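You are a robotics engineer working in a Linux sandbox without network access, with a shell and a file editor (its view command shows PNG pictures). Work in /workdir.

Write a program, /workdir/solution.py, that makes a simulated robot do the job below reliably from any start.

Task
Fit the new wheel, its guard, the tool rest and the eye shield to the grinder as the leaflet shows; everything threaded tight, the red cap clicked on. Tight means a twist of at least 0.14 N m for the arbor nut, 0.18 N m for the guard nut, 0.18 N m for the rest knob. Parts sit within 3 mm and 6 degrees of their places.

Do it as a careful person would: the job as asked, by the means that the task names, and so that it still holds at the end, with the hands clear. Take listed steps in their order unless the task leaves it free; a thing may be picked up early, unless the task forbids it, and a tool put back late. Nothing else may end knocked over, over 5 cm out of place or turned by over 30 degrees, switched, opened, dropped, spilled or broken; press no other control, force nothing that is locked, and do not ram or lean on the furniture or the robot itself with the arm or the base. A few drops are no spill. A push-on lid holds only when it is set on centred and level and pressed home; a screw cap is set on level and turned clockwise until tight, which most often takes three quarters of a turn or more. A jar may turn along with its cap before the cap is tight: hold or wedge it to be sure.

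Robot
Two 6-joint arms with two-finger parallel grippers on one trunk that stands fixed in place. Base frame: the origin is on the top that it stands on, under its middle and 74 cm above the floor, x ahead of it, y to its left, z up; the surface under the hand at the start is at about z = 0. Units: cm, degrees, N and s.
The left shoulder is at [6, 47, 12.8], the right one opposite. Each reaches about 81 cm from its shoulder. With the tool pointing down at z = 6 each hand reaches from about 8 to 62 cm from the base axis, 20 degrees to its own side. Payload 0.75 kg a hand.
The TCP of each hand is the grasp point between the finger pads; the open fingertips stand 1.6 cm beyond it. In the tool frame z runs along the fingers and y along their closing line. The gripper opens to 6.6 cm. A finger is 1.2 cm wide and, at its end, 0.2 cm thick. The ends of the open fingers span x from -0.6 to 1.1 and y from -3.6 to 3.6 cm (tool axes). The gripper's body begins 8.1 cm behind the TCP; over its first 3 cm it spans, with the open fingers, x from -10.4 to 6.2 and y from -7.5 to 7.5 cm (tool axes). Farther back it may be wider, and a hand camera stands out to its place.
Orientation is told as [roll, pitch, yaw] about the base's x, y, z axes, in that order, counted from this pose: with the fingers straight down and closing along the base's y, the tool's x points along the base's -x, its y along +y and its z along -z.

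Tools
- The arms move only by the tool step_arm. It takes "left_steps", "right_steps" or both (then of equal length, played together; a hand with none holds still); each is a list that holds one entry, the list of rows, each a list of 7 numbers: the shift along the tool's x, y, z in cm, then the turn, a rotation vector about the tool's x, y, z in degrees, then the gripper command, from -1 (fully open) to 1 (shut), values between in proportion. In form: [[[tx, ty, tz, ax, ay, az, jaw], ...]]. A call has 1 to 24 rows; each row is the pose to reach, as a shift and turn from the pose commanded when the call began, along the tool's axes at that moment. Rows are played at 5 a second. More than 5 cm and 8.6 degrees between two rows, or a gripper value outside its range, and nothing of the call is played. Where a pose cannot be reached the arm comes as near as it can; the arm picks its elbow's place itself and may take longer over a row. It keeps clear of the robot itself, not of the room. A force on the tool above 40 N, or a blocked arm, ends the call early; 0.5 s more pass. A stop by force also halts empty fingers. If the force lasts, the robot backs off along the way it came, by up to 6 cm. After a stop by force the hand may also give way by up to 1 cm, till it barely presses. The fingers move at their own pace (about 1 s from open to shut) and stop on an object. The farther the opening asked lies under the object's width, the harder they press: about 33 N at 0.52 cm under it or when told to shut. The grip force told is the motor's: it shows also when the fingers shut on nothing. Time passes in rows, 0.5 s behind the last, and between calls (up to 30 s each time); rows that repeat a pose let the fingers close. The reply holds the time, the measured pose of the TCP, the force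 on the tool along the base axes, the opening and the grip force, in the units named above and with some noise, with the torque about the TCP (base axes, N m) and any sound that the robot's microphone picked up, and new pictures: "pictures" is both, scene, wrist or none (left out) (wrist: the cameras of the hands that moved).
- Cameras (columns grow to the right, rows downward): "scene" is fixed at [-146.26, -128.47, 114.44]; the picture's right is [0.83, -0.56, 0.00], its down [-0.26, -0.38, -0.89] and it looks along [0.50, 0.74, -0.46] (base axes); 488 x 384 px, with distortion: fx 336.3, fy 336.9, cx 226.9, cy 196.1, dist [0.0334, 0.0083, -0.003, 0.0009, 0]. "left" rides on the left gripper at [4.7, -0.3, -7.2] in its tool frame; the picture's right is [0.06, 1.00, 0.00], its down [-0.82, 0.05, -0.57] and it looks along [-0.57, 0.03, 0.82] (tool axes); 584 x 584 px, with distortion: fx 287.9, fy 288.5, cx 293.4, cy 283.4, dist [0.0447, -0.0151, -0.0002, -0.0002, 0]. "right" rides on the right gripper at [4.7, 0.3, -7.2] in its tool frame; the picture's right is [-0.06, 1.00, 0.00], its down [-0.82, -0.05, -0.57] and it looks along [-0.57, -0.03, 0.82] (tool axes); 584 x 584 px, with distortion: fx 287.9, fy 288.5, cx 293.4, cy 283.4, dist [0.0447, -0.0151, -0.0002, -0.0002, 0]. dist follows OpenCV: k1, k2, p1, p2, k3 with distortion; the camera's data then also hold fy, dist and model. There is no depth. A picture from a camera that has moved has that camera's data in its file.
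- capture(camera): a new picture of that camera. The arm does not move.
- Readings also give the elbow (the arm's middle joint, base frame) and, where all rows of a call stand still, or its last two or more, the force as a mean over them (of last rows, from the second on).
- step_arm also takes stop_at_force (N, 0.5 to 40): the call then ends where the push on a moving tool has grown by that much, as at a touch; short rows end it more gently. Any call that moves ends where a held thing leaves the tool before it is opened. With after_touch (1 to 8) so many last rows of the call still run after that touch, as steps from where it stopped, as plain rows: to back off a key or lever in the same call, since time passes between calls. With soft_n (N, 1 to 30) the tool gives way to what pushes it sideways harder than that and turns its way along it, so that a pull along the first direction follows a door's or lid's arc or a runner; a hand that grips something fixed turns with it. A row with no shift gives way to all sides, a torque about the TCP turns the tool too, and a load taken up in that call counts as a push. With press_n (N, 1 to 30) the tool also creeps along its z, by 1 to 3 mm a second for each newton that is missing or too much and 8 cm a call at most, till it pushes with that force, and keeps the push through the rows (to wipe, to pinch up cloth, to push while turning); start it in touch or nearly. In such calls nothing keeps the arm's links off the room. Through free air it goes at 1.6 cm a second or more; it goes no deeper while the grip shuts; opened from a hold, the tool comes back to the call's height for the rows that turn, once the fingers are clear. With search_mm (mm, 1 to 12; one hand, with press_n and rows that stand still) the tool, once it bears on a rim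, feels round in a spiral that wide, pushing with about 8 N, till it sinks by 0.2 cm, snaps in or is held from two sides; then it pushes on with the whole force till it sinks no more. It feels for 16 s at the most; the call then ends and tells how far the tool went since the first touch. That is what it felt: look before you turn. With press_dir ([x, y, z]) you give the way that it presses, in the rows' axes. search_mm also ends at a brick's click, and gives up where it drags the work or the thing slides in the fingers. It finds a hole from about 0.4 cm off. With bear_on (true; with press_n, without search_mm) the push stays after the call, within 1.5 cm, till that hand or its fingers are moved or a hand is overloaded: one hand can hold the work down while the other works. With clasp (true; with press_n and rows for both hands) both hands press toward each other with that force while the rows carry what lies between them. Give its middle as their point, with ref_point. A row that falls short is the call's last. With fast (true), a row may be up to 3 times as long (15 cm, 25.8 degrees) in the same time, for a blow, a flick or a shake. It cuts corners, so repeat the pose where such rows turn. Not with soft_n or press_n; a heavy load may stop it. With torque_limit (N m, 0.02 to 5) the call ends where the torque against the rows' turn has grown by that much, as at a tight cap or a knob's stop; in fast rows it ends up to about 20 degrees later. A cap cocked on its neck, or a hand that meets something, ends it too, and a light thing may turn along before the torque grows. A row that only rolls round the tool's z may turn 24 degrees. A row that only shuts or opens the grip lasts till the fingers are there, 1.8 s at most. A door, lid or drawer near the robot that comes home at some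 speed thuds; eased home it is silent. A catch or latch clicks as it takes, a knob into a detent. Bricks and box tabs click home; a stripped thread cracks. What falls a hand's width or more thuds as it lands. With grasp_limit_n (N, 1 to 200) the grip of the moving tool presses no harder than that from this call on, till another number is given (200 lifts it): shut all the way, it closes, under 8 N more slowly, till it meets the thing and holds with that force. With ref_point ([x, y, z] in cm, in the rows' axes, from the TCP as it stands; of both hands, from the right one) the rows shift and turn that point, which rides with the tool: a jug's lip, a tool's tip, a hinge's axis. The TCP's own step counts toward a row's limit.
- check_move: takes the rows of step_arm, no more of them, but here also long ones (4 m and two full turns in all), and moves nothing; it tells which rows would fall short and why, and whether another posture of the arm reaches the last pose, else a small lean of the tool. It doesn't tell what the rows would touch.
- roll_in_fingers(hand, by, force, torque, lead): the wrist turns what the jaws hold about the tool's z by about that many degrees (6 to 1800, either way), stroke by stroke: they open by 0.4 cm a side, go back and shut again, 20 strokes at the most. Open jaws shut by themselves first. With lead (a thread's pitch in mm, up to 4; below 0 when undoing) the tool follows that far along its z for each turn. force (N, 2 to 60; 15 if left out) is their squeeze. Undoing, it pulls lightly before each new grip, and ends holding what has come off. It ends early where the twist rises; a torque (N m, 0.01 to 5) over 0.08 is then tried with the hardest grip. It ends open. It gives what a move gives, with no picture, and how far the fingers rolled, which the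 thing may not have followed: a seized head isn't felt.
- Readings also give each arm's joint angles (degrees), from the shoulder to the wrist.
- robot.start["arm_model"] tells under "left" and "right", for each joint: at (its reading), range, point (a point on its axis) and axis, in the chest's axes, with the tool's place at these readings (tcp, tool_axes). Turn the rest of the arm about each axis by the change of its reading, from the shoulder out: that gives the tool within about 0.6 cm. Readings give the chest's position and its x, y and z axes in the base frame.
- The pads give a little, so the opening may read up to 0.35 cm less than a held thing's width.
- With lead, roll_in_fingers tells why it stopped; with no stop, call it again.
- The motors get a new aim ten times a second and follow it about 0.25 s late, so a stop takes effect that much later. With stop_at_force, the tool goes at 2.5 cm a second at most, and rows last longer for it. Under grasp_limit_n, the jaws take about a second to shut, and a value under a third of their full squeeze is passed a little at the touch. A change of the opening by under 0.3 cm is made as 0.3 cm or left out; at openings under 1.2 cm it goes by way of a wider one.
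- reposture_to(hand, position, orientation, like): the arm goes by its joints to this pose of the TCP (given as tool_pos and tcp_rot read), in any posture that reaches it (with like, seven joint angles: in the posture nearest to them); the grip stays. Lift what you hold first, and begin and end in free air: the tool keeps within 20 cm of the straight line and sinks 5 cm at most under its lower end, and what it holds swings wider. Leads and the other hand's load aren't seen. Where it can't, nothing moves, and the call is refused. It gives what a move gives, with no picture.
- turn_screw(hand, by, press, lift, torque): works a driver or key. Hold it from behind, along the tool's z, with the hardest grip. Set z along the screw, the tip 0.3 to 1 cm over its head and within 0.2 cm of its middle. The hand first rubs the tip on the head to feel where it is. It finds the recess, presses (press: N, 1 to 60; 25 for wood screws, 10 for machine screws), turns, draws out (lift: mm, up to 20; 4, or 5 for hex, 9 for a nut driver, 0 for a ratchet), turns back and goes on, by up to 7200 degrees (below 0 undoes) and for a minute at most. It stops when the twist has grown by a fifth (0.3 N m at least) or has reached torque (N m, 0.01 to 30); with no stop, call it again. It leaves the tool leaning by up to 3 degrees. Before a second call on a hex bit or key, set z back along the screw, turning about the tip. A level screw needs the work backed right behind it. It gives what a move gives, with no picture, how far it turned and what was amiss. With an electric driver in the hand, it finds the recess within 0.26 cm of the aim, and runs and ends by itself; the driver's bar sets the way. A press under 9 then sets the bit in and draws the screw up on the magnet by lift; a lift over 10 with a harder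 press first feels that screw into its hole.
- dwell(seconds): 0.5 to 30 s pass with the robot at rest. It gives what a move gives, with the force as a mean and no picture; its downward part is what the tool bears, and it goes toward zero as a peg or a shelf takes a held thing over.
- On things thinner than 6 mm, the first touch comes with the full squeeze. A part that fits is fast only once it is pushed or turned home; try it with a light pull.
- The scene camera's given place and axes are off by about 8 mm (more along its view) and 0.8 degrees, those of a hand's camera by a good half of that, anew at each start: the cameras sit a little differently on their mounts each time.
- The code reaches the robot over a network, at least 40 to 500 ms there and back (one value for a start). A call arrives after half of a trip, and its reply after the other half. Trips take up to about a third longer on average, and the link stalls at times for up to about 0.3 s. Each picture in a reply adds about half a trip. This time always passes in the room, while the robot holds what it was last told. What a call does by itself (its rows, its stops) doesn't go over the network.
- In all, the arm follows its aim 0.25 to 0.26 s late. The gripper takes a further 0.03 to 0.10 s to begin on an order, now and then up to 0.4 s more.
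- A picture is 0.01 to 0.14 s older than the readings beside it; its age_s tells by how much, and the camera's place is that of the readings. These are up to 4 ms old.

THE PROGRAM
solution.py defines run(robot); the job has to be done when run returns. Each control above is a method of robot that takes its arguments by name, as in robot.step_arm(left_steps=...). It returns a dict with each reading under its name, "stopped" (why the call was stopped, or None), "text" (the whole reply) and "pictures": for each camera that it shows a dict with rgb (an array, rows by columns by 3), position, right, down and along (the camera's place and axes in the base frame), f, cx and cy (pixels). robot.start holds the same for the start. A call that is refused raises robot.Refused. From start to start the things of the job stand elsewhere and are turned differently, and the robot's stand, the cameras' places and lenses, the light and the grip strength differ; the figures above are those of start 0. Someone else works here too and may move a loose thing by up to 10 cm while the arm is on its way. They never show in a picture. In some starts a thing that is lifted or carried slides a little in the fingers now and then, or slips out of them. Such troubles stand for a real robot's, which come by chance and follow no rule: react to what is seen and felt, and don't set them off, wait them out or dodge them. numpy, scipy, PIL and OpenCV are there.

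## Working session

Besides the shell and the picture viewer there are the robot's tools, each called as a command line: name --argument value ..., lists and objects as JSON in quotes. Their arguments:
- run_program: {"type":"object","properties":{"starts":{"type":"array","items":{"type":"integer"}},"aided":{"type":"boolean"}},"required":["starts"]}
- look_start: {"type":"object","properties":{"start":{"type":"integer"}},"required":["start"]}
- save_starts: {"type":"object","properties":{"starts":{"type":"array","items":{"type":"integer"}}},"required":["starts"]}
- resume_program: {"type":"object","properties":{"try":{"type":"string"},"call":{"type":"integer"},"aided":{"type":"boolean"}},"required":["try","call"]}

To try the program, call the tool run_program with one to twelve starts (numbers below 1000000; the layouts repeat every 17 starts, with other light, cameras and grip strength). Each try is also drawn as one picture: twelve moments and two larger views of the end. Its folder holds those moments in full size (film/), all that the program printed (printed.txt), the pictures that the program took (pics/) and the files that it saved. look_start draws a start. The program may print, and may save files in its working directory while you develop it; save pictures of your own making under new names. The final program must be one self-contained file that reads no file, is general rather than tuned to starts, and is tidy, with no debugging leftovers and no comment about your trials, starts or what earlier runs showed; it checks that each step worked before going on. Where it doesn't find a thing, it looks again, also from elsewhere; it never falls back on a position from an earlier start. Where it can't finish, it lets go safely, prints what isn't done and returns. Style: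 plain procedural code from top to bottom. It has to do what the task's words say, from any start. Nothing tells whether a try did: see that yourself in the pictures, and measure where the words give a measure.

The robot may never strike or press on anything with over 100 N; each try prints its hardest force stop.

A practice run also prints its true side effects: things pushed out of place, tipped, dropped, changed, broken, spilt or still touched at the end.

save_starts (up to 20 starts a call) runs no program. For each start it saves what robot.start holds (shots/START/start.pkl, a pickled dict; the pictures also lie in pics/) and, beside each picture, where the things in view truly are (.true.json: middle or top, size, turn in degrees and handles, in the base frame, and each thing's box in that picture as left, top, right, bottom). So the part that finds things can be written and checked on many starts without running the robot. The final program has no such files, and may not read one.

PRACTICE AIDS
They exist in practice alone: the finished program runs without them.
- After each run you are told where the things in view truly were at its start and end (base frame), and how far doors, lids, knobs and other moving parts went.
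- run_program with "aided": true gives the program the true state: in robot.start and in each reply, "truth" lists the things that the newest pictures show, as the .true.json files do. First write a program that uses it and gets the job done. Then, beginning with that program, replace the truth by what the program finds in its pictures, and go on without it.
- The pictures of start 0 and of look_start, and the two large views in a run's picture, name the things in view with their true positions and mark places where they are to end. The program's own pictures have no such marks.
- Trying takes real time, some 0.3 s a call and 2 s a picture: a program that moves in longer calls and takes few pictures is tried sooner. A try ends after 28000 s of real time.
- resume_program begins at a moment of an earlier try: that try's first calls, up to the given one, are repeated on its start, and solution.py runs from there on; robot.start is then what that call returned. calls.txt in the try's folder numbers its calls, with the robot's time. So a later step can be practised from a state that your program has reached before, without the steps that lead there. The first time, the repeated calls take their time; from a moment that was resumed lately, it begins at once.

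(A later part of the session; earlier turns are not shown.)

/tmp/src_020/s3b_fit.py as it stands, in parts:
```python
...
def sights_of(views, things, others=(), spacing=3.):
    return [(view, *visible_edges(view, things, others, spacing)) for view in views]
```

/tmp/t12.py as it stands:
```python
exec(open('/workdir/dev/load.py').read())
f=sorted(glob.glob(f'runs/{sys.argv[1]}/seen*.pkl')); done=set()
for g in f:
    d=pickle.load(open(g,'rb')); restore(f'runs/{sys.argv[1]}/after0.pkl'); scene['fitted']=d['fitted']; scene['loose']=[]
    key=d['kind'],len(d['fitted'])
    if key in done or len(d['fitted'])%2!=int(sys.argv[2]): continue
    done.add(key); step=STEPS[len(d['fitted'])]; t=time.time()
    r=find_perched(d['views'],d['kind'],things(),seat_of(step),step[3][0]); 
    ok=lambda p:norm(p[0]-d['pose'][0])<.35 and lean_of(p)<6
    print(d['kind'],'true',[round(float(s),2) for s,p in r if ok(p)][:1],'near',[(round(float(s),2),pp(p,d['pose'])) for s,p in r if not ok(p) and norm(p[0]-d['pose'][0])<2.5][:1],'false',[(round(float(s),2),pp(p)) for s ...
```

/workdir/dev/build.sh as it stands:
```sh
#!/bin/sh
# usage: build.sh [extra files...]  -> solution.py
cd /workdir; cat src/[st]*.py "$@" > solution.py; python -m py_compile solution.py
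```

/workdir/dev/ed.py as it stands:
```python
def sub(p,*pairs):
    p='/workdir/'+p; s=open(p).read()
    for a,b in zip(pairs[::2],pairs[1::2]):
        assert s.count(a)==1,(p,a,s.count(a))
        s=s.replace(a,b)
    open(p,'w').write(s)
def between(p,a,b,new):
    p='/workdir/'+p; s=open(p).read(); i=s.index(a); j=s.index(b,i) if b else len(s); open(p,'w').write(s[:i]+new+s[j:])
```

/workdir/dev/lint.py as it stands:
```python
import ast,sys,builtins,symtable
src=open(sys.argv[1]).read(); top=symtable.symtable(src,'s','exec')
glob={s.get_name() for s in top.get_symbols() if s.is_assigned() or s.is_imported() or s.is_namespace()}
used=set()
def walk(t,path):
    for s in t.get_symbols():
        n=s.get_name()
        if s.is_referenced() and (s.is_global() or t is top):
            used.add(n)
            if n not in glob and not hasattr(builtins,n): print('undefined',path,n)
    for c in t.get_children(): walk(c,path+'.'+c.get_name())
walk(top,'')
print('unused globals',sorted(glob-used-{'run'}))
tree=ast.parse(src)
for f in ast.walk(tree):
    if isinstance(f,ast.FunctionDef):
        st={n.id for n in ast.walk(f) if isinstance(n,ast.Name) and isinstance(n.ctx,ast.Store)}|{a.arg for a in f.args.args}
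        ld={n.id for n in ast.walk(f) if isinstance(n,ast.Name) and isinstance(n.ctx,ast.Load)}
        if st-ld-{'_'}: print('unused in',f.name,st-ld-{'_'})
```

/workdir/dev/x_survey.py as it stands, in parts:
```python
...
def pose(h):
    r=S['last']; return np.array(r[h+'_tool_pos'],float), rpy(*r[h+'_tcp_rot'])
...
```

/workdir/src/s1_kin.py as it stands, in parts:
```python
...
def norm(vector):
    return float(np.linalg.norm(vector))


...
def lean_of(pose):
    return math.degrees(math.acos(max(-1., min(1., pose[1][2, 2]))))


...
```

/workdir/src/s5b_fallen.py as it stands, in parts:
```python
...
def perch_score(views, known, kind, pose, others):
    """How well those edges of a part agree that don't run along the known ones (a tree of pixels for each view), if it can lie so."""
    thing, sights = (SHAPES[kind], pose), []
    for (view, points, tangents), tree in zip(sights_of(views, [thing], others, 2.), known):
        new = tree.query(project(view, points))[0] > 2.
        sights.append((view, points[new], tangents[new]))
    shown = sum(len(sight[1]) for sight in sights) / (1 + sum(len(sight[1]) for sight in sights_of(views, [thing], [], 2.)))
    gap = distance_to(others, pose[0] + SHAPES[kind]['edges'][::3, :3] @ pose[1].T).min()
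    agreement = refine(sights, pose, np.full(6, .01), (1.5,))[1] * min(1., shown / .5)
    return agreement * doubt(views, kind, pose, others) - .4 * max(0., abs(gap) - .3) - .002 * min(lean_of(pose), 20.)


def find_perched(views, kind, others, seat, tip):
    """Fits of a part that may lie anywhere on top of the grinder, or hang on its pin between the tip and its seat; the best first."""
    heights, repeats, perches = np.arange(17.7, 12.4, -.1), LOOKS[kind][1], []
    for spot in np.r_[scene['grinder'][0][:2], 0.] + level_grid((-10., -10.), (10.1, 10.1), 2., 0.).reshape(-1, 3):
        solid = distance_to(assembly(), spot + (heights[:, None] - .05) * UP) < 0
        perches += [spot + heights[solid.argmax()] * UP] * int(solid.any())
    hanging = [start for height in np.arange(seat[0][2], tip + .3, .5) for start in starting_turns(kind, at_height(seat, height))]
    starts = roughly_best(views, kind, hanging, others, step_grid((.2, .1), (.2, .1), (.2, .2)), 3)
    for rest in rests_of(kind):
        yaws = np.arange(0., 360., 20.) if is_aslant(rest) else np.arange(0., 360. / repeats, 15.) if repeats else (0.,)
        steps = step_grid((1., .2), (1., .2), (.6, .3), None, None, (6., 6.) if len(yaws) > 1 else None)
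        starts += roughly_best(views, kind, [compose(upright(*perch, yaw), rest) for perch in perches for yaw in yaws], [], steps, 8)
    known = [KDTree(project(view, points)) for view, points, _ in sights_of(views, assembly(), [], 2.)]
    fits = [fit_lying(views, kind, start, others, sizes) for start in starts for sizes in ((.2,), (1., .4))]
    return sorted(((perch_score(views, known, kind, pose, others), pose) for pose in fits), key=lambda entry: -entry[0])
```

```bash
cd /workdir; cat > /tmp/e.py <<'E'
exec(open('dev/ed.py').read())
sub('src/s5b_fallen.py',"""    shown = sum(len(sight[1]) for sight in sights) / (1 + sum(len(sight[1]) for sight in sights_of(views, [thing], [], 2.)))
""","""    counts = sorted(len(sight[1]) for sight in sights)
    shown = sum(counts) / (1 + sum(len(sight[1]) for sight in sights_of(views, [thing], [], 2.)))
""","min(1., shown / .5)","min(1., shown / .5, counts[-2:][0] / 25)",
"""    return sorted(((perch_score(views, known, kind, pose, others), pose) for pose in fits), key=lambda entry: -entry[0])
""","""    found = [(perch_score(views, known, kind, pose, others) + .05 * (norm((pose[0] - seat[0])[:2]) < .4 and lean_of(pose) < 20.), pose) for pose in fits]
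    return sorted(found, key=lambda entry: -entry[0])
""")
E
python /tmp/e.py; export OMP_NUM_THREADS=1; (timeout 550 python /tmp/t12.py 020_start12 0 > /tmp/o0 & timeout 550 python /tmp/t12.py 020_start12 1 >/tmp/o1; wait); cat /tmp/o0 /tmp/o1
```

```text
bearing true [0.54] near [(0.35, '[0.04 0.02 0.61] rot [  -1.     4.1 -156. ]')] false [(0.3, '[34.31  3.13 17.36] l3.4 y0')] 7
collar true [0.68] near [(0.65, '[-0.26  0.07  0.01] rot [ -23.7   11.3 -153.9]')] false [(0.53, '[34.77  3.03 17.93] l2.0 y0')] 6
bush true [0.83] near [(0.42, '[0.04 0.29 0.61] rot [-2.8  1.3 84. ]')] false [(-0.01, '[31.61  8.69 12.49] l2.7 y-0')] 6
flange true [0.82] near [(0.74, '[ 0.   -0.01  0.66] rot [ 145.5 -105.9    2.1]')] false [(0.04, '[28.27  8.23 13.1 ] l179.1 y0')] 11
sleeve true [0.87] near [(0.56, '[0.02 0.09 0.78] rot [  2.4   1.  -72. ]')] false [(0.32, '[40.93  2.51 15.8 ] l1.4 y0')] 7
sleeve true [0.81] near [(0.54, '[ 0.05 -0.01  0.74] rot [  3.1  -2.3 -48. ]')] false [(0.27, '[26.97  8.05 13.21] l4.0 y0')] 6
guard nut true [0.89] near [(0.45, '[-0.92 -0.41  0.41] rot [ -63.4    7.  -111.1]')] false [(0.39, '[44.99  4.11 18.69] l162.0 y-1')] 8
guard nut true [0.84] near [(0.38, '[0.54 0.1  2.15] rot [ -87.9 -135.1   24.5]')] false [(0.22, '[25.1  -2.51 13.91] l177.9 y-0')] 7
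knob true [0.79] near [(0.57, '[1.34 0.41 1.55] rot [-31.8 -95.6  51.5]')] false [(0.27, '[29.17 -1.62 19.82] l113.2 y-70')] 18
eye shield true [0.75] near [(0.58, '[-0.03  0.15  0.64] rot [-1.2  0.3  0.6]')] false [(0.0, '[39.22  4.5  17.6 ] l4.2 y116')] 32
guard back true [0.76] near [(0.36, '[0.01 0.   0.3 ] rot [179.1 -16.4  -0.3]')] false [] 98
flange true [0.64] near [(0.59, '[ 0.   -0.    0.68] rot [ 145.5 -105.9    0.3]')] false [(0.14, '[30.   -5.31 12.64] l2.8 y0')] 11
wheel true [0.67] near [(0.35, '[-0.09  0.25 -0.56] rot [  6.7   7.6 -59.9]')] false [(0.25, '[34.72  3.43 17.76] l0.8 y0')] 5
arbor nut true [0.67] near [(0.54, '[ 0.3   0.26 -0.29] rot [ 1.7 -2.2 17.9]')] false [(0.22, '[32.05  8.57 17.1 ] l19.0 y-0')] 5
sleeve true [0.83] near [(0.57, '[-0.    0.02  0.77] rot [ -0.1   0.3 -72. ]')] false [(-0.0, '[41.41  0.04 12.55] l1.3 y0')] 6
hood true [0.69] near [] false [(0.23, '[31.29 -1.7  16.8 ] l2.7 y83')] 93
guard nut true [0.89] near [(0.45, '[-0.32  0.8   1.73] rot [106.1 130.8 -12.4]')] false [(-0.0, '[27.66 10.27 17.7 ] l1.7 y-0')] 8
tool rest true [0.83] near [(0.49, '[-0.47  0.07  0.66] rot [-0.2  4.5 -1.4]')] false [(-0.03, '[29.51 -6.24 20.21] l90.1 y81')] 46
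spark guard true [0.69] near [(0.51, '[0.03 0.08 0.75] rot [ 2.2 -1.3  1.2]')] false [(0.3, '[29.85 -0.39 17.54] l63.5 y133')] 39
cap true [0.85] near [(0.54, '[0.06 0.01 1.23] rot [173.3  18.  -12.5]')] false [(-0.0, '[31.32  8.42 18.3 ] l1.2 y0')] 10
```

```bash
cd /workdir; sh dev/build.sh dev/dbg.py dev/drop2.py; python dev/lint.py solution.py; rm -rf /tmp/src_021; cp -r src /tmp/src_021
```

```text
unused globals ['restore', 'shot', 'z']
unused in started {'robot'}
```

run_program --starts '[104,107,108,111,112,106,102,110]' --aided true

```text
start 104: the program ran to its end; ended at 2683 s after 811 calls; force stops 0; side effects: none; picture: runs/021_start104/film.png
truly, at the start (base frame, cm): motor bearing middle [22.1, 38.1, 0.6], turned 20.0 degrees; guard back middle [38.2, 23.5, 0.7], turned -90.0 degrees; wheel flange middle [46.1, 50.4, 0.4], turned 73.0 degrees; wheel flange middle [20.8, 23.0, 0.4], turned -117.0 degrees; wheel bush middle [44.4, 7.9, 0.8], turned 132.0 degrees; new grinding wheel middle [32.2, 39.4, 3.8], turned -79.0 degrees; guard sleeve middle [29.9, -26.6, 2.3], turned -136.0 degrees; guard sleeve middle [22.4, -40.4, 2.3], turned 14.0 degrees; guard sleeve middle [14.4, -26.1, 2.3], turned -155.0 degrees; guard hood middle [36.7, -15.2, 3.1], turned -92.0 degrees; tool rest middle [41.5, -41.2, 2.6], turned -93.0 degrees; spark guard middle [20.6, 0.9, 2.1], turned -15.0 degrees; eye shield middle [56.4, 27.2, 2.4], turned 17.0 degrees; guard nut middle [16.7, 12.3, 0.8], turned 46.0 degrees; guard nut middle [25.1, -6.1, 0.8], turned 72.0 degrees; guard nut middle [16.7, -15.8, 0.8], turned 23.0 degrees
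truly, at the end (base frame, cm): guard back middle [37.1, 2.9, 13.2], turned -90.0 degrees; new grinding wheel middle [35.2, 2.9, 15.5], turned -33.0 degrees; guard sleeve middle [31.9, 10.4, 15.0], turned -56.0 degrees; guard hood middle [37.2, 3.1, 15.9], turned -90.0 degrees; tool rest middle [26.6, -1.0, 15.1], turned -90.0 degrees; spark guard middle [28.2, 8.5, 14.6], turned -90.0 degrees; eye shield middle [25.2, 7.3, 15.7], turned -90.0 degrees; guard nut middle [31.9, 10.3, 18.4], turned -174.0 degrees; guard nut middle [31.9, -4.3, 18.4], turned 107.0 degrees; guard nut middle [43.4, 3.0, 18.4], turned 140.0 degrees; rest knob middle [25.9, -2.4, 14.5], turned 52.0 degrees; post cap middle [27.5, 9.2, 18.8], turned -37.0 degrees; wheel block middle [32.1, 39.4, 1.5], turned -79.0 degrees; peg board middle [31.8, -34.5, 1.4], turned -90.0 degrees; swivel head middle [35.0, 74.4, 3.3], turned -90.0 degrees; wheel end leaflet middle [58.9, -26.0, 13.3], turned -90.0 degrees
All parts are fitted.

start 107: the program ran to its end; ended at 1349 s after 410 calls; force stops 0; side effects: none; picture: runs/021_start107/film.png
truly, at the start (base frame, cm): guard back middle [47.5, 24.5, 0.7], turned -5.0 degrees; shaft collar middle [47.3, 11.6, 0.5], turned 35.0 degrees; wheel flange middle [25.0, 19.9, 0.4], turned 146.0 degrees; wheel flange middle [33.4, 17.9, 0.4], turned -3.0 degrees; wheel bush middle [26.6, 5.8, 0.8], turned -100.0 degrees; new grinding wheel middle [45.2, 42.5, 3.8], turned -86.0 degrees; guard sleeve middle [27.1, -21.1, 2.3], turned -5.0 degrees; guard sleeve middle [25.6, -38.5, 2.3], turned -131.0 degrees; guard sleeve middle [24.3, -24.2, 2.3], turned 106.0 degrees; guard hood middle [38.2, -16.6, 3.1], turned -97.0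 degrees; tool rest middle [12.9, -27.1, 2.6], turned -62.0 degrees; spark guard middle [19.7, -18.2, 2.1], turned 142.0 degrees; eye shield middle [23.2, 39.9, 2.4], turned -56.0 degrees; arbor nut middle [24.0, -6.2, 0.6], turned 67.0 degrees; guard nut middle [39.7, 12.0, 0.8], turned -47.0 degrees; guard nut middle [16.9, -5.4, 0.8], turned -137.0 degrees
truly, at the end (base frame, cm): guard back middle [37.2, 3.0, 13.2], turned -90.0 degrees; new grinding wheel middle [35.3, 2.9, 15.5], turned -50.0 degrees; guard sleeve middle [48.1, -2.3, 0.6], turned -163.0 degrees; guard hood middle [38.2, -16.6, 3.1], turned -97.0 degrees; tool rest middle [12.9, -27.1, 2.6], turned -62.0 degrees; spark guard middle [19.7, -18.2, 2.1], turned 142.0 degrees; eye shield middle [23.2, 39.9, 2.4], turned -56.0 degrees; arbor nut middle [35.3, 3.0, 17.7], turned -38.0 degrees; rest knob middle [44.8, -30.4, 1.3], turned -66.0 degrees; peg board middle [31.8, -34.5, 1.4], turned -90.0 degrees; wheel block middle [45.3, 42.5, 1.5], turned -86.0 degrees; swivel head middle [35.0, 74.4, 3.3], turned -90.0 degrees
Not done: arbor nut may be loose, sleeve, hood, guard nut, guard nut, guard nut, tool rest, knob, spark guard, eye shield, cap.

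start 108: the program ran to its end; ended at 1909 s after 624 calls; force stops 0; side effects: none; picture: runs/021_start108/film.png
truly, at the start (base frame, cm): motor bearing middle [24.1, 5.9, 0.6], turned -21.0 degrees; guard back middle [47.3, 20.2, 0.7], turned 163.0 degrees; wheel flange middle [8.2, 8.5, 0.4], turned -135.0 degrees; wheel flange middle [33.0, 14.4, 0.4], turned 178.0 degrees; new grinding wheel middle [30.1, 41.5, 3.8], turned -105.0 degrees; guard sleeve middle [36.4, -46.0, 2.3], turned 84.0 degrees; guard hood middle [40.2, -17.6, 3.1], turned -89.0 degrees; tool rest middle [19.7, -17.3, 2.6], turned 131.0 degrees; spark guard middle [29.0, -46.4, 2.1], turned 114.0 degrees; eye shield middle [0.4, 19.6, 2.4], turned -55.0 degrees; arbor nut middle [18.0, 4.8, 0.6], turned -107.0 degrees; guard nut middle [27.2, 12.4, 0.8], turned 78.0 degrees; guard nut middle [49.6, 0.0, 0.8], turned -19.0 degrees; rest knob middle [44.8, -31.7, 1.3], turned -131.0 degrees; post cap middle [22.2, 18.7, 0.7], turned 154.0 degrees; wheel block middle [30.1, 41.5, 1.5], turned -105.0 degrees
truly, at the end (base frame, cm): guard back middle [37.1, 3.1, 13.2], turned -90.0 degrees; new grinding wheel middle [35.3, 2.9, 15.5], turned -70.0 degrees; guard sleeve middle [43.4, 2.9, 15.1], turned -68.0 degrees; guard hood middle [37.2, 2.9, 16.0], turned -90.0 degrees; tool rest middle [19.7, -17.3, 2.6], turned 131.0 degrees; spark guard middle [29.0, -46.4, 2.1], turned 114.0 degrees; eye shield middle [0.4, 19.6, 2.4], turned -55.0 degrees; guard nut middle [20.5, -9.1, 1.0], turned -47.0 degrees; guard nut middle [43.4, 3.0, 19.0], turned 46.0 degrees; rest knob middle [44.8, -31.7, 1.3], turned -131.0 degrees; peg board middle [31.8, -34.5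, 1.4], turned -90.0 degrees; wheel block middle [30.1, 41.5, 1.5], turned -105.0 degrees; wheel end leaflet middle [58.9, -26.0, 13.3], turned -90.0 degrees; swivel head middle [35.0, 74.4, 3.3], turned -90.0 degrees
Not done: guard nut, guard nut, guard nut, tool rest, knob, spark guard, eye shield, cap.

start 111: the program ran to its end; ended at 527 s after 149 calls; force stops 0; side effects: none; picture: runs/021_start111/film.png
truly, at the start (base frame, cm): guard back middle [41.0, 24.3, 0.7], turned -83.0 degrees; shaft collar middle [22.7, 7.7, 0.5], turned -120.0 degrees; wheel flange middle [11.3, 32.6, 0.4], turned -59.0 degrees; wheel flange middle [4.4, 13.8, 0.4], turned -52.0 degrees; wheel bush middle [17.8, 9.8, 0.8], turned 29.0 degrees; new grinding wheel middle [38.2, 44.7, 3.8], turned -80.0 degrees; guard sleeve middle [23.4, 2.0, 2.3], turned -79.0 degrees; guard sleeve middle [31.0, -20.9, 2.3], turned 2.0 degrees; guard sleeve middle [19.5, -43.5, 2.3], turned 145.0 degrees; guard hood middle [40.7, -18.5, 3.1], turned -90.0 degrees; tool rest middle [29.0, -46.2, 2.6], turned 52.0 degrees; eye shield middle [25.0, 33.4, 2.4], turned 6.0 degrees; arbor nut middle [51.7, 5.2, 0.6], turned -88.0 degrees; guard nut middle [17.4, -34.1, 0.8], turned 10.0 degrees; guard nut middle [44.0, -38.5, 0.8], turned -99.0 degrees; rest knob middle [23.9, -13.3, 1.3], turned 65.0 degrees
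truly, at the end (base frame, cm): guard back middle [37.1, 3.0, 13.2], turned -90.0 degrees; wheel flange middle [11.3, 32.6, 0.4], turned -59.0 degrees; wheel flange middle [4.4, 13.8, 0.4], turned -52.0 degrees; new grinding wheel middle [38.2, 44.7, 3.8], turned -80.0 degrees; guard sleeve middle [31.0, -20.9, 2.3], turned 2.0 degrees; guard sleeve middle [19.5, -43.5, 2.3], turned 145.0 degrees; guard hood middle [40.7, -18.5, 3.1], turned -90.0 degrees; tool rest middle [29.0, -46.2, 2.6], turned 52.0 degrees; spark guard middle [15.1, -28.0, 2.1], turned 144.0 degrees; eye shield middle [25.0, 33.4, 2.4], turned 6.0 degrees; arbor nut middle [51.7, 5.2, 0.6], turned -88.0 degrees; guard nut middle [17.4, -34.1, 0.8], turned 10.0 degrees; guard nut middle [44.0, -38.5, 0.8], turned -99.0 degrees; rest knob middle [23.9, -13.3, 1.3], turned 65.0 degrees; peg board middle [31.8, -34.5, 1.4], turned -90.0 degrees; wheel block middle [38.2, 44.7, 1.5], turned -80.0 degrees
Not done: collar, flange, bush, wheel, flange, arbor nut, sleeve, sleeve, sleeve, hood, guard nut, guard nut, guard nut, tool rest, knob, spark guard, eye shield, cap.

start 112: the program ran to its end; ended at 2346 s after 739 calls; force stops 0; side effects: none; picture: runs/021_start112/film.png
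truly, at the start (base frame, cm): motor bearing middle [9.0, 22.2, 0.6], turned -100.0 degrees; guard back middle [44.1, 24.2, 0.7], turned 12.0 degrees; shaft collar middle [25.1, 31.9, 0.5], turned -176.0 degrees; wheel flange middle [24.9, 24.3, 0.4], turned -95.0 degrees; wheel flange middle [19.5, 5.7, 0.4], turned 139.0 degrees; wheel bush middle [26.2, 17.2, 0.8], turned -100.0 degrees; new grinding wheel middle [40.7, 42.1, 3.8], turned -77.0 degrees; guard sleeve middle [46.9, -33.5, 2.3], turned -58.0 degrees; guard sleeve middle [39.9, -36.6, 3.5], turned 68.0 degrees; guard hood middle [45.7, -18.5, 3.1], turned -90.0 degrees; tool rest middle [24.6, -20.9, 2.6], turned -4.0 degrees; spark guard middle [28.7, -28.2, 2.1], turned -59.0 degrees; eye shield middle [16.7, 35.9, 2.4], turned -116.0 degrees; arbor nut middle [26.6, -13.8, 0.6], turned 79.0 degrees; guard nut middle [29.3, 8.0, 0.8], turned 98.0 degrees; guard nut middle [21.5, -9.6, 0.8], turned 27.0 degrees
truly, at the end (base frame, cm): guard back middle [42.2, 3.0, 13.2], turned -90.0 degrees; new grinding wheel middle [40.3, 3.1, 15.5], turned -88.0 degrees; guard sleeve middle [36.9, -4.3, 15.0], turned -131.0 degrees; guard sleeve middle [36.9, 10.4, 15.0], turned -85.0 degrees; guard hood middle [42.2, 3.0, 15.9], turned -90.0 degrees; tool rest middle [31.6, -1.0, 15.1], turned -90.0 degrees; spark guard middle [33.2, 8.5, 14.6], turned -90.0 degrees; eye shield middle [30.1, 7.3, 15.7], turned -90.0 degrees; guard nut middle [36.9, 10.4, 18.4], turned 158.0 degrees; guard nut middle [48.4, 3.0, 18.4], turned 97.0 degrees; guard nut middle [36.9, -4.3, 18.4], turned 67.0 degrees; rest knob middle [30.9, -2.4, 14.5], turned -41.0 degrees; post cap middle [32.5, 9.2, 18.8], turned -63.0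 degrees; wheel block middle [40.8, 42.1, 1.5], turned -77.0 degrees; peg board middle [40.3, -37.5, 1.4], turned -94.0 degrees
All parts are fitted.

start 106: the program ran to its end; ended at 2144 s after 1049 calls; force stops 0; side effects: none; picture: runs/021_start106/film.png
truly, at the start (base frame, cm): motor bearing middle [15.1, -3.0, 0.6], turned 95.0 degrees; guard back middle [55.5, 17.5, 0.7], turned -82.0 degrees; shaft collar middle [27.2, -19.0, 0.5], turned 71.0 degrees; wheel flange middle [37.2, 8.8, 0.4], turned 42.0 degrees; wheel flange middle [29.3, 5.2, 0.4], turned -18.0 degrees; new grinding wheel middle [33.4, 25.6, 3.8], turned -57.0 degrees; guard sleeve middle [32.5, -17.2, 2.3], turned 92.0 degrees; guard sleeve middle [39.8, -50.4, 2.3], turned 16.0 degrees; guard sleeve middle [35.7, -22.1, 2.3], turned -134.0 degrees; guard hood middle [45.7, -23.5, 3.1], turned -90.0 degrees; tool rest middle [25.9, -27.6, 2.6], turned 23.0 degrees; spark guard middle [28.9, -11.7, 2.1], turned -118.0 degrees; eye shield middle [8.2, 26.7, 2.4], turned 125.0 degrees; arbor nut middle [20.7, 19.1, 0.6], turned -70.0 degrees; guard nut middle [47.1, -35.4, 0.8], turned -138.0 degrees; post cap middle [34.3, -18.7, 0.7], turned -4.0 degrees
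truly, at the end (base frame, cm): guard back middle [42.1, -2.1, 13.2], turned -90.0 degrees; shaft collar middle [40.3, -2.0, 13.4], turned 129.0 degrees; wheel flange middle [40.4, -2.0, 14.3], turned 94.0 degrees; wheel flange middle [19.9, -4.1, 0.4], turned -15.0 degrees; new grinding wheel middle [33.4, 25.6, 3.8], turned -57.0 degrees; guard sleeve middle [32.5, -17.2, 2.3], turned 92.0 degrees; guard sleeve middle [39.8, -50.4, 2.3], turned 16.0 degrees; guard sleeve middle [35.7, -22.1, 2.3], turned -134.0 degrees; guard hood middle [45.7, -23.5, 3.1], turned -90.0 degrees; tool rest middle [25.9, -27.6, 2.6], turned 23.0 degrees; spark guard middle [28.9, -11.7, 2.1], turned -118.0 degrees; eye shield middle [8.2, 26.7, 2.4], turned 125.0 degrees; arbor nut middle [20.7, 19.1, 0.6], turned -70.0 degrees; guard nut middle [15.5, -33.7, 0.8], turned 103.0 degrees; guard nut middle [47.1, -35.4, 0.8], turned -138.0 degrees; post cap middle [34.3, -18.7, 0.7], turned -4.0 degrees
Not done: flange, bush, wheel, flange, arbor nut, sleeve, sleeve, sleeve, hood, guard nut, guard nut, guard nut, tool rest, knob, spark guard, eye shield, cap.

start 102: the program ran to its end; ended at 2663 s after 872 calls; force stops 0; side effects: none; picture: runs/021_start102/film.png
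truly, at the start (base frame, cm): guard back middle [43.6, 15.4, 0.7], turned -164.0 degrees; shaft collar middle [40.6, 32.4, 0.5], turned -14.0 degrees; wheel flange middle [62.2, 29.7, 0.4], turned -133.0 degrees; wheel flange middle [26.5, -2.1, 0.4], turned -116.0 degrees; wheel bush middle [29.3, -15.0, 0.8], turned 111.0 degrees; new grinding wheel middle [25.9, 23.5, 3.8], turned -127.0 degrees; guard sleeve middle [41.0, -34.6, 2.3], turned 60.0 degrees; guard sleeve middle [19.5, -25.2, 2.3], turned -26.0 degrees; guard hood middle [45.0, -22.1, 3.1], turned -91.0 degrees; tool rest middle [22.8, -15.1, 2.6], turned -92.0 degrees; spark guard middle [42.5, -40.0, 2.1], turned 72.0 degrees; eye shield middle [26.7, 44.2, 2.4], turned 16.0 degrees; arbor nut middle [49.9, 1.3, 0.6], turned -168.0 degrees; guard nut middle [27.8, -22.1, 0.8], turned 156.0 degrees; guard nut middle [26.2, 5.5, 0.8], turned -110.0 degrees; guard nut middle [24.9, -28.2, 0.8], turned 100.0 degrees
truly, at the end (base frame, cm): guard back middle [42.2, -2.0, 13.2], turned -90.0 degrees; new grinding wheel middle [40.2, -2.0, 15.5], turned -149.0 degrees; guard sleeve middle [48.4, -2.0, 15.0], turned 114.0 degrees; guard sleeve middle [36.9, 5.4, 15.0], turned 52.0 degrees; guard hood middle [42.2, -2.0, 15.9], turned -90.0 degrees; tool rest middle [31.7, -6.0, 15.1], turned -88.0 degrees; spark guard middle [33.2, 3.5, 14.6], turned -90.0 degrees; eye shield middle [30.0, 2.4, 15.7], turned -94.0 degrees; guard nut middle [48.4, -2.0, 18.4], turned 119.0 degrees; guard nut middle [36.9, 5.4, 18.4], turned -26.0 degrees; guard nut middle [36.9, -9.3, 18.4], turned 69.0 degrees; rest knob middle [30.9, -7.4, 14.5], turned -42.0 degrees; post cap middle [32.5, 4.2, 18.8], turned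 102.0 degrees; peg board middle [36.8, -39.5, 1.4], turned -90.0 degrees; wheel block middle [25.9, 23.5, 1.5], turned -127.0 degrees; swivel head middle [40.0, 69.5, 3.3], turned -90.0 degrees
All parts are fitted.

start 110: the program ran to its end; ended at 276 s after 76 calls; force stops 0; side effects: none; picture: runs/021_start110/film.png
truly, at the start (base frame, cm): motor bearing middle [26.4, 11.4, 0.6], turned -1.0 degrees; guard back middle [52.5, 13.2, 0.7], turned -1.0 degrees; wheel flange middle [15.0, 16.7, 0.4], turned -46.0 degrees; wheel flange middle [36.3, 15.8, 0.4], turned -177.0 degrees; new grinding wheel middle [45.2, 37.2, 3.8], turned -112.0 degrees; guard sleeve middle [42.9, -50.3, 2.3], turned 55.0 degrees; guard sleeve middle [45.2, -45.9, 2.3], turned -48.0 degrees; guard hood middle [43.0, -21.7, 3.1], turned 99.0 degrees; tool rest middle [26.0, -20.0, 2.6], turned -3.0 degrees; spark guard middle [17.9, -36.0, 2.1], turned 172.0 degrees; eye shield middle [19.6, 7.1, 2.4], turned -167.0 degrees; arbor nut middle [34.1, 25.4, 0.6], turned -33.0 degrees; rest knob middle [49.3, -39.5, 1.3], turned -35.0 degrees; post cap middle [49.0, -5.9, 0.7], turned -103.0 degrees; peg board middle [36.8, -39.5, 1.4], turned -90.0 degrees; wheel end leaflet middle [64.4, -35.5, 13.3], turned -91.0 degrees
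truly, at the end (base frame, cm): 
Not done: guard back, collar, flange, bush, wheel, flange, arbor nut, sleeve, sleeve, sleeve, hood, guard nut, guard nut, guard nut, tool rest, knob, spark guard, eye shield, cap.
```

```bash
cd /workdir; cat dev/o.sh; for s in 110 111; do echo == $s; cut -c1-260 runs/021_start$s/out.txt | tail -42; done; grep -c '#### drop' runs/021_start*/out.txt
```

```text
#!/bin/sh
# compact view of a run's out.txt
grep -v '   fits' /workdir/runs/$1/out.txt | sed -e "s/'//g" -e 's/  */ /g' -e 's/\[ /[/g' -e 's/ \]/]/g' -e 's/\([[ -]\)0\./\1./g' -e '/ sink /s/ T \[[^]]*\].*//' -e '/ near /s/ T \[[^]]*\].*//' -e '/ aim /s/ T \[[^]]*\].*//' -e '/ sink /s/ rot \[[^]]*\]//' -e 's/ g [0-9.]*//' -e 's/, / /g' | cut -c1-${2:-220}
== 110
19   close 0.58 0.42 [27.1  11.17 -0.  ] l0.0 y36 true [26.4, 11.4] z0.0 y-1 t0
21   near [-0.07 -0.13 -0.12] F [ -3.5 -12.9   0.4] T [-0.13  0.08 -0.08] w 5.29 g 0.0
23 picked F [ 0.3 -0.1 -4.4] T [ 0.1  -0.08  0.01] w 3.35 g 32.9 [ 0.03  0.   -0.12] rot [-0.  -0.1 -0.1]
24 #### drop bearing 2.7
24 LOST right [38.65 -0.82 20.46] l0.4 y46
29 search bearing [38.65 -0.82 20.46] 3 [] true [38.7, 0.6] z12.5 y144 t180
34 search bearing [40.84 -2.32 11.9 ] 3 [(0.83, '[39.27  0.31 12.59] l0.8 y-0'), (0.82, '[39.27  0.31 12.61] l0.5 y0'), (0.82, '[39.28  0.31 12.6 ] l0.6 y-0')] true [38.7, 0.6] z12.5 y144 t180
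34 ===== bearing 3.78 right 30.0 [39.27  0.31 12.59] l0.8 y96  292 56
37   close 0.7 0.77 [39.42  0.12 12.59] l0.8 y96 true [38.7, 0.6] z12.5 y144 t180
38   close 0.6 0.84 [39.47  0.   12.59] l0.8 y96 true [38.7, 0.6] z12.5 y144 t180
40   near [-0.03  0.01 -0.05] F [ 0.4 -0.1  2.2] T [-0.17  0.1   0.09] w 5.29 g 0.1
42 picked F [-3.6 -4.4 -4.4] T [ 0.15 -0.03 -0.07] w 3.29 g 32.7 [-0.04  0.   -0.18] rot [ 0.1 -0.1 -0.1]
46    fits [0.76, 0.77, 0.77, 0.77]
46 measured 0.76 [-0.11  0.4  -0.17 -0.64 -0.43 -0.  ] [40.7  -2.   19.63] l0.7 y107 true [40.2, -1.7] z19.5 y153 t180
46 aim [-0.14  0.31  7.73] rot [-0.5 -0.5 -0.2] F [11.5 10.2  4.4] T [-0.1   0.13  0.1 ] w 3.28 g 33.3
48    fits [0.79, 0.79, 0.79, 0.79]
48 measured 0.79 [-0.    0.01 -0.01 -0.13 -0.07  0.  ] [40.79 -2.3  19.46] l0.4 y108 true [40.3, -2.0] z19.3 y153 t180
48 aim [-0.05  0.01  7.56] rot [-0.1 -0.4  0.1] F [11.2 11.8  5.1] T [-0.21  0.11  0.06] w 3.28 g 32.8
48   floor 0.40000000000000036
49   sink 18.45 [-0.04  0.03  7.09] rot [ 0.2 -0.2  0.2] F [8.4 9.2 2.8] T [-0.14  0.12  0.07] w 3.28 g 32.7
50   sink 17.4 [-0.14 -0.05  5.61] rot [0.2 0.  0. ] F [ 9.3 10.1  2.8] T [-0.09  0.02 -0.02] w 3.28 g 32.8
51    fits [0.77, 0.77, 0.76, 0.77]
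51 measured 0.77 [-0.    0.   -0.   -0.07 -0.    0.  ] [40.7  -2.34 17.48] l0.1 y108 true [40.2, -2.0] z17.3 y153 t179
52   sink 14.25 [-0.04 -0.03  2.54] rot [ 0.1 -0.1  0. ] F [4.5 4.5 1.8] T [-0.18  0.08  0.09] w 3.28 g 33.2
53   sink 13.2 [-0.05 -0.02  1.33] rot [ 0.3  0.  -0.1] F [5.3 4.8 3.9] T [-0.12  0.08  0.02] w 3.28 g 32.6
54   sink 12.6 [-0.   -0.01  0.6 ] rot [ 0.2  0.1 -0.2] F [2.3 1.8 2.7] T [-0.14  0.09  0.1 ] w 3.28 g 32.9
55   sink 12.2 [0.06 0.01 0.45] rot [ 0.2 -0.2  0.1] F [2.  0.2 8.3] T [-0.11 -0.02  0.08] w 3.28 g 32.8
55 down True
57    fits [0.89, 0.89, 0.89]
57 seen 0.89 [-0.02  0.02  0.01] rot [-0.3 -0.2 -0. ] true 
57 STEP 0 bearing 361
57 ===== guard back 2.62 left 30.0 [53.22 10.69 -0.  ] l0.0 y88  361 59
60   close 0.64 0.68 [53.1  10.73 -0.  ] l0.0 y88 true 
61   close 0.56 0.63 [53.1 10.7 -0. ] l0.0 y88 true 
63   near [ 0.03 -0.16  0.08] F [-6.1  5.3  0.6] T [-0.03  0.02  0.02] w 6.61 g 0.0
65 picked F [ 0.1  0.2 -5.1] T [-0.12 -0.12 -0.06] w 4.7 g 33.1 [ 0.14 -0.   -0.01] rot [-0.1  0.2 -0.1]
66 #### drop guard back 0.0
66 LOST left [41.03 -2.36 20.92] l0.5 y-0
71 search guard back [41.03 -2.36 20.92] 3 [] true 
75 search guard back [40.84 -2.32 12.6 ] 3 [(0.76, '[40.54 -2.08 18.36] l0.1 y-5'), (0.76, '[40.54 -2.08 18.36] l0.1 y-5'), (0.76, '[40.54 -2.08 18.36] l0.1 y-5')] true 
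75 no plan
76 END 1 ['guard back', 'collar', 'flange', 'bush', 'wheel', 'flange', 'arbor nut', 'sleeve', 'sleeve', 'sleeve', 'hood', 'guard nut', 'guard nut', 'guard nut', 'tool rest', 'knob', 'spark guard', 'eye shield', 'cap'] 532
== 111
43   close 0.58 0.66 [38.38 23.89 -0.  ] l0.0 y6 true [41.0, 24.3] z0.0 y-83 t0
45   near [-0.13  0.03 -0.06] F [-2.8  1.5  3.4] T [ 0.11  0.15 -0.08] w 6.57 g 0.1
47 picked F [-0.2  0.8 -5.3] T [-0.12 -0.14  0.07] w 4.69 g 33.1 [ 0.08 -0.   -0.07] rot [-0.3  0.2 -0.3]
51    fits [0.57, 0.58, 0.58, 0.58]
51 measured 0.57 [ 0.02 -0.06 -0.08 -0.29 -0.03  0.24] [34.33  2.88 19.54] l0.4 y-0 true [37.1, 3.0] z19.2 y-90 t1
51 aim [-0.11  0.    6.94] rot [-0.1  0.3  0.2] F [ 4.2 -5.8  2.2] T [0.1  0.13 0.01] w 4.69 g 32.8
51   floor 0.0
52   sink 18.85 [-0.08  0.07  6.09] rot [0.2 0.1 0. ] F [ 2.9 -4.8  0.8] T [0.1  0.15 0.  ] w 4.69 g 33.1
53   sink 17.8 [-0.04  0.1   5.11] rot [0.2 0.3 0.1] F [ 3.2 -4.9  1.3] T [ 0.16  0.08 -0.01] w 4.69 g 33.1
54    fits [0.61, 0.61, 0.61, 0.61]
54 measured 0.61 [ 0.01  0.04  0.08 -0.16  0.31 -0.26] [34.42  2.96 17.67] l0.6 y-0 true [37.1, 3.1] z17.5 y-90 t0
55   sink 15.47 [-0.04  0.04  2.81] rot [ 0.   0.2 -0. ] F [ 4.8 -6.7  1.1] T [ 0.06  0.12 -0.01] w 4.69 g 33.2
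56   sink 13.21 [-0.03  0.03  0.63] rot [ 0.  -0.  -0.1] F [ 1.3 -1.6  1.4] T [ 0.15  0.11 -0.02] w 4.69 g 33.2
57   sink 12.5 [-0.04 -0.03  0.03] rot [-0.3  0.1  0. ] F [1.1 0.3 7.4] T [ 0.2   0.31 -0.12] w 4.69 g 32.9
57 down True
59    fits [0.65, 0.66, 0.66]
59 seen 0.65 [-0.04 -0.02  0.01] rot [-0.2  0.2 -0.2] true [37.1, 3.0] z12.5 y-90 t0
59 STEP 1 guard back 371
59 ===== collar 0.66 left 20.0 [21.92  7.57 -0.  ] l0.0 y-48  373 52
63   close 0.63 0.54 [21.95  7.59 -0.  ] l0.0 y-48 true [22.7, 7.7] z0.0 y-120 t0
64   close 0.61 0.46 [21.98  7.56 -0.  ] l0.0 y-48 true [22.7, 7.7] z0.0 y-120 t0
66   near [-0.02 -0.05  0.01] F [-0.9  3.3  2.1] T [0.15 0.02 0.  ] w 4.29 g 0.0
68 picked F [-0.6  0.6 -4.3] T [-0.17 -0.06 -0.04] w 2.34 g 32.9 [ 0.14  0.   -0.04] rot [-0.1  0.3  0.2]
69 #### drop collar 0.0
69 LOST left [34.36  2.84 20.63] l0.1 y-72
74 search collar [34.36  2.84 20.63] 3 [] true [35.4, 3.0] z12.9 y-150 t0
80 search collar [34.44  2.87 13.  ] 3 [(0.31, '[34.13  2.84 13.25] l1.0 y-0'), (0.3, '[34.31  2.91 13.11] l0.8 y-0'), (0.28, '[34.21  2.87 13.16] l1.1 y0')] true [35.4, 3.0] z12.9 y-150 t0
93 search collar [0. 0. 0.] 24 [(0.44, '[ 49.57 -15.82   1.49] l102.7 y98')] true 
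98 search collar [ 49.08 -15.81   1.38] 3 [(0.48, '[ 49.1  -15.53   0.99] l81.3 y-99'), (0.44, '[ 49.63 -15.62   1.38] l96.7 y96'), (0.34, '[49.71 -8.2   1.27] l96.0 y94')] true 
102 search collar [55.  0.  0.] 2 [(0.08, '[ 45.11 -17.14   0.  ] l0.0 y0')] true 
107 search collar [ 6. 22.  0.] 3 [(0.35, '[-5.12  0.72 -0.  ] l0.0 y0'), (0.3, '[-3.5   3.76  0.  ] l0.0 y-0'), (0.24, '[-11.8   39.52   0.  ] l0.0 y0')] true 
113 search collar [  6. -22.   0.] 3 [(0.55, '[-11.78  -4.11   1.38] l98.9 y-83'), (0.24, '[-12.17 -39.38  -0.  ] l0.0 y0'), (0.18, '[-12.2  -24.11   0.  ] l0.0 y0')] true 
118   ! step_arm {'left hand out of reach, approached as far as the arm can': "row 1 (row 1: the arm would meet the robot's body; short by 1.3 cm and 1.0 degrees)"}
120   ! step_arm {'left hand out of reach, approached as far as the arm can': "row 1 (row 1: the arm would meet the robot's body; short by 0.4 cm and 0.0 degrees)"}
125 search collar [-11.29  -4.11   1.3 ] 2 [(0.25, '[-4.87  1.12 -0.  ] l0.0 y0'), (0.25, '[-12.59  -5.33  -0.  ] l0.0 y0'), (0.23, '[-12.43  -3.65   0.  ] l0.0 y0')] true [35.4, 3.0] z12.9 y-150 t0
128 search collar [ 54. -30.   0.] 2 [] true [35.4, 3.0] z12.9 y-150 t0
132 search collar [54. 30.  0.] 3 [] true 
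137 search collar [ 20. -64.   0.] 3 [(0.52, '[ -0.79 -57.42   1.14] l90.3 y-46'), (0.51, '[  3.15 -58.78   1.  ] l89.2 y-65'), (0.48, '[ -0.03 -56.8    1.22] l89.9 y133')] true 
141 search collar [ -0.42 -57.08   1.14] 3 [(0.43, '[  0.29 -59.19   1.16] l90.3 y124'), (0.4, '[  4.52 -62.81   1.18] l90.4 y112'), (0.32, '[  3.69 -58.52   0.  ] l0.0 y-0')] true 
144 search collar [ 42. -62.   0.] 3 [(0.35, '[ 30.06 -56.11   1.27] l95.3 y5'), (0.33, '[ 26.22 -56.08   1.15] l91.6 y2'), (0.32, '[ 30.26 -56.11   1.31] l92.1 y2')] true 
148 search collar [26. 48.  0.] 3 [] true 
149 END 2 ['collar', 'flange', 'bush', 'wheel', 'flange', 'arbor nut', 'sleeve', 'sleeve', 'sleeve', 'hood', 'guard nut', 'guard nut', 'guard nut', 'tool rest', 'knob', 'spark guard', 'eye shield', 'cap'] 729
runs/021_start102/out.txt:6
runs/021_start104/out.txt:6
runs/021_start106/out.txt:2
runs/021_start107/out.txt:6
runs/021_start108/out.txt:3
runs/021_start110/out.txt:2
runs/021_start111/out.txt:1
runs/021_start112/out.txt:6
```

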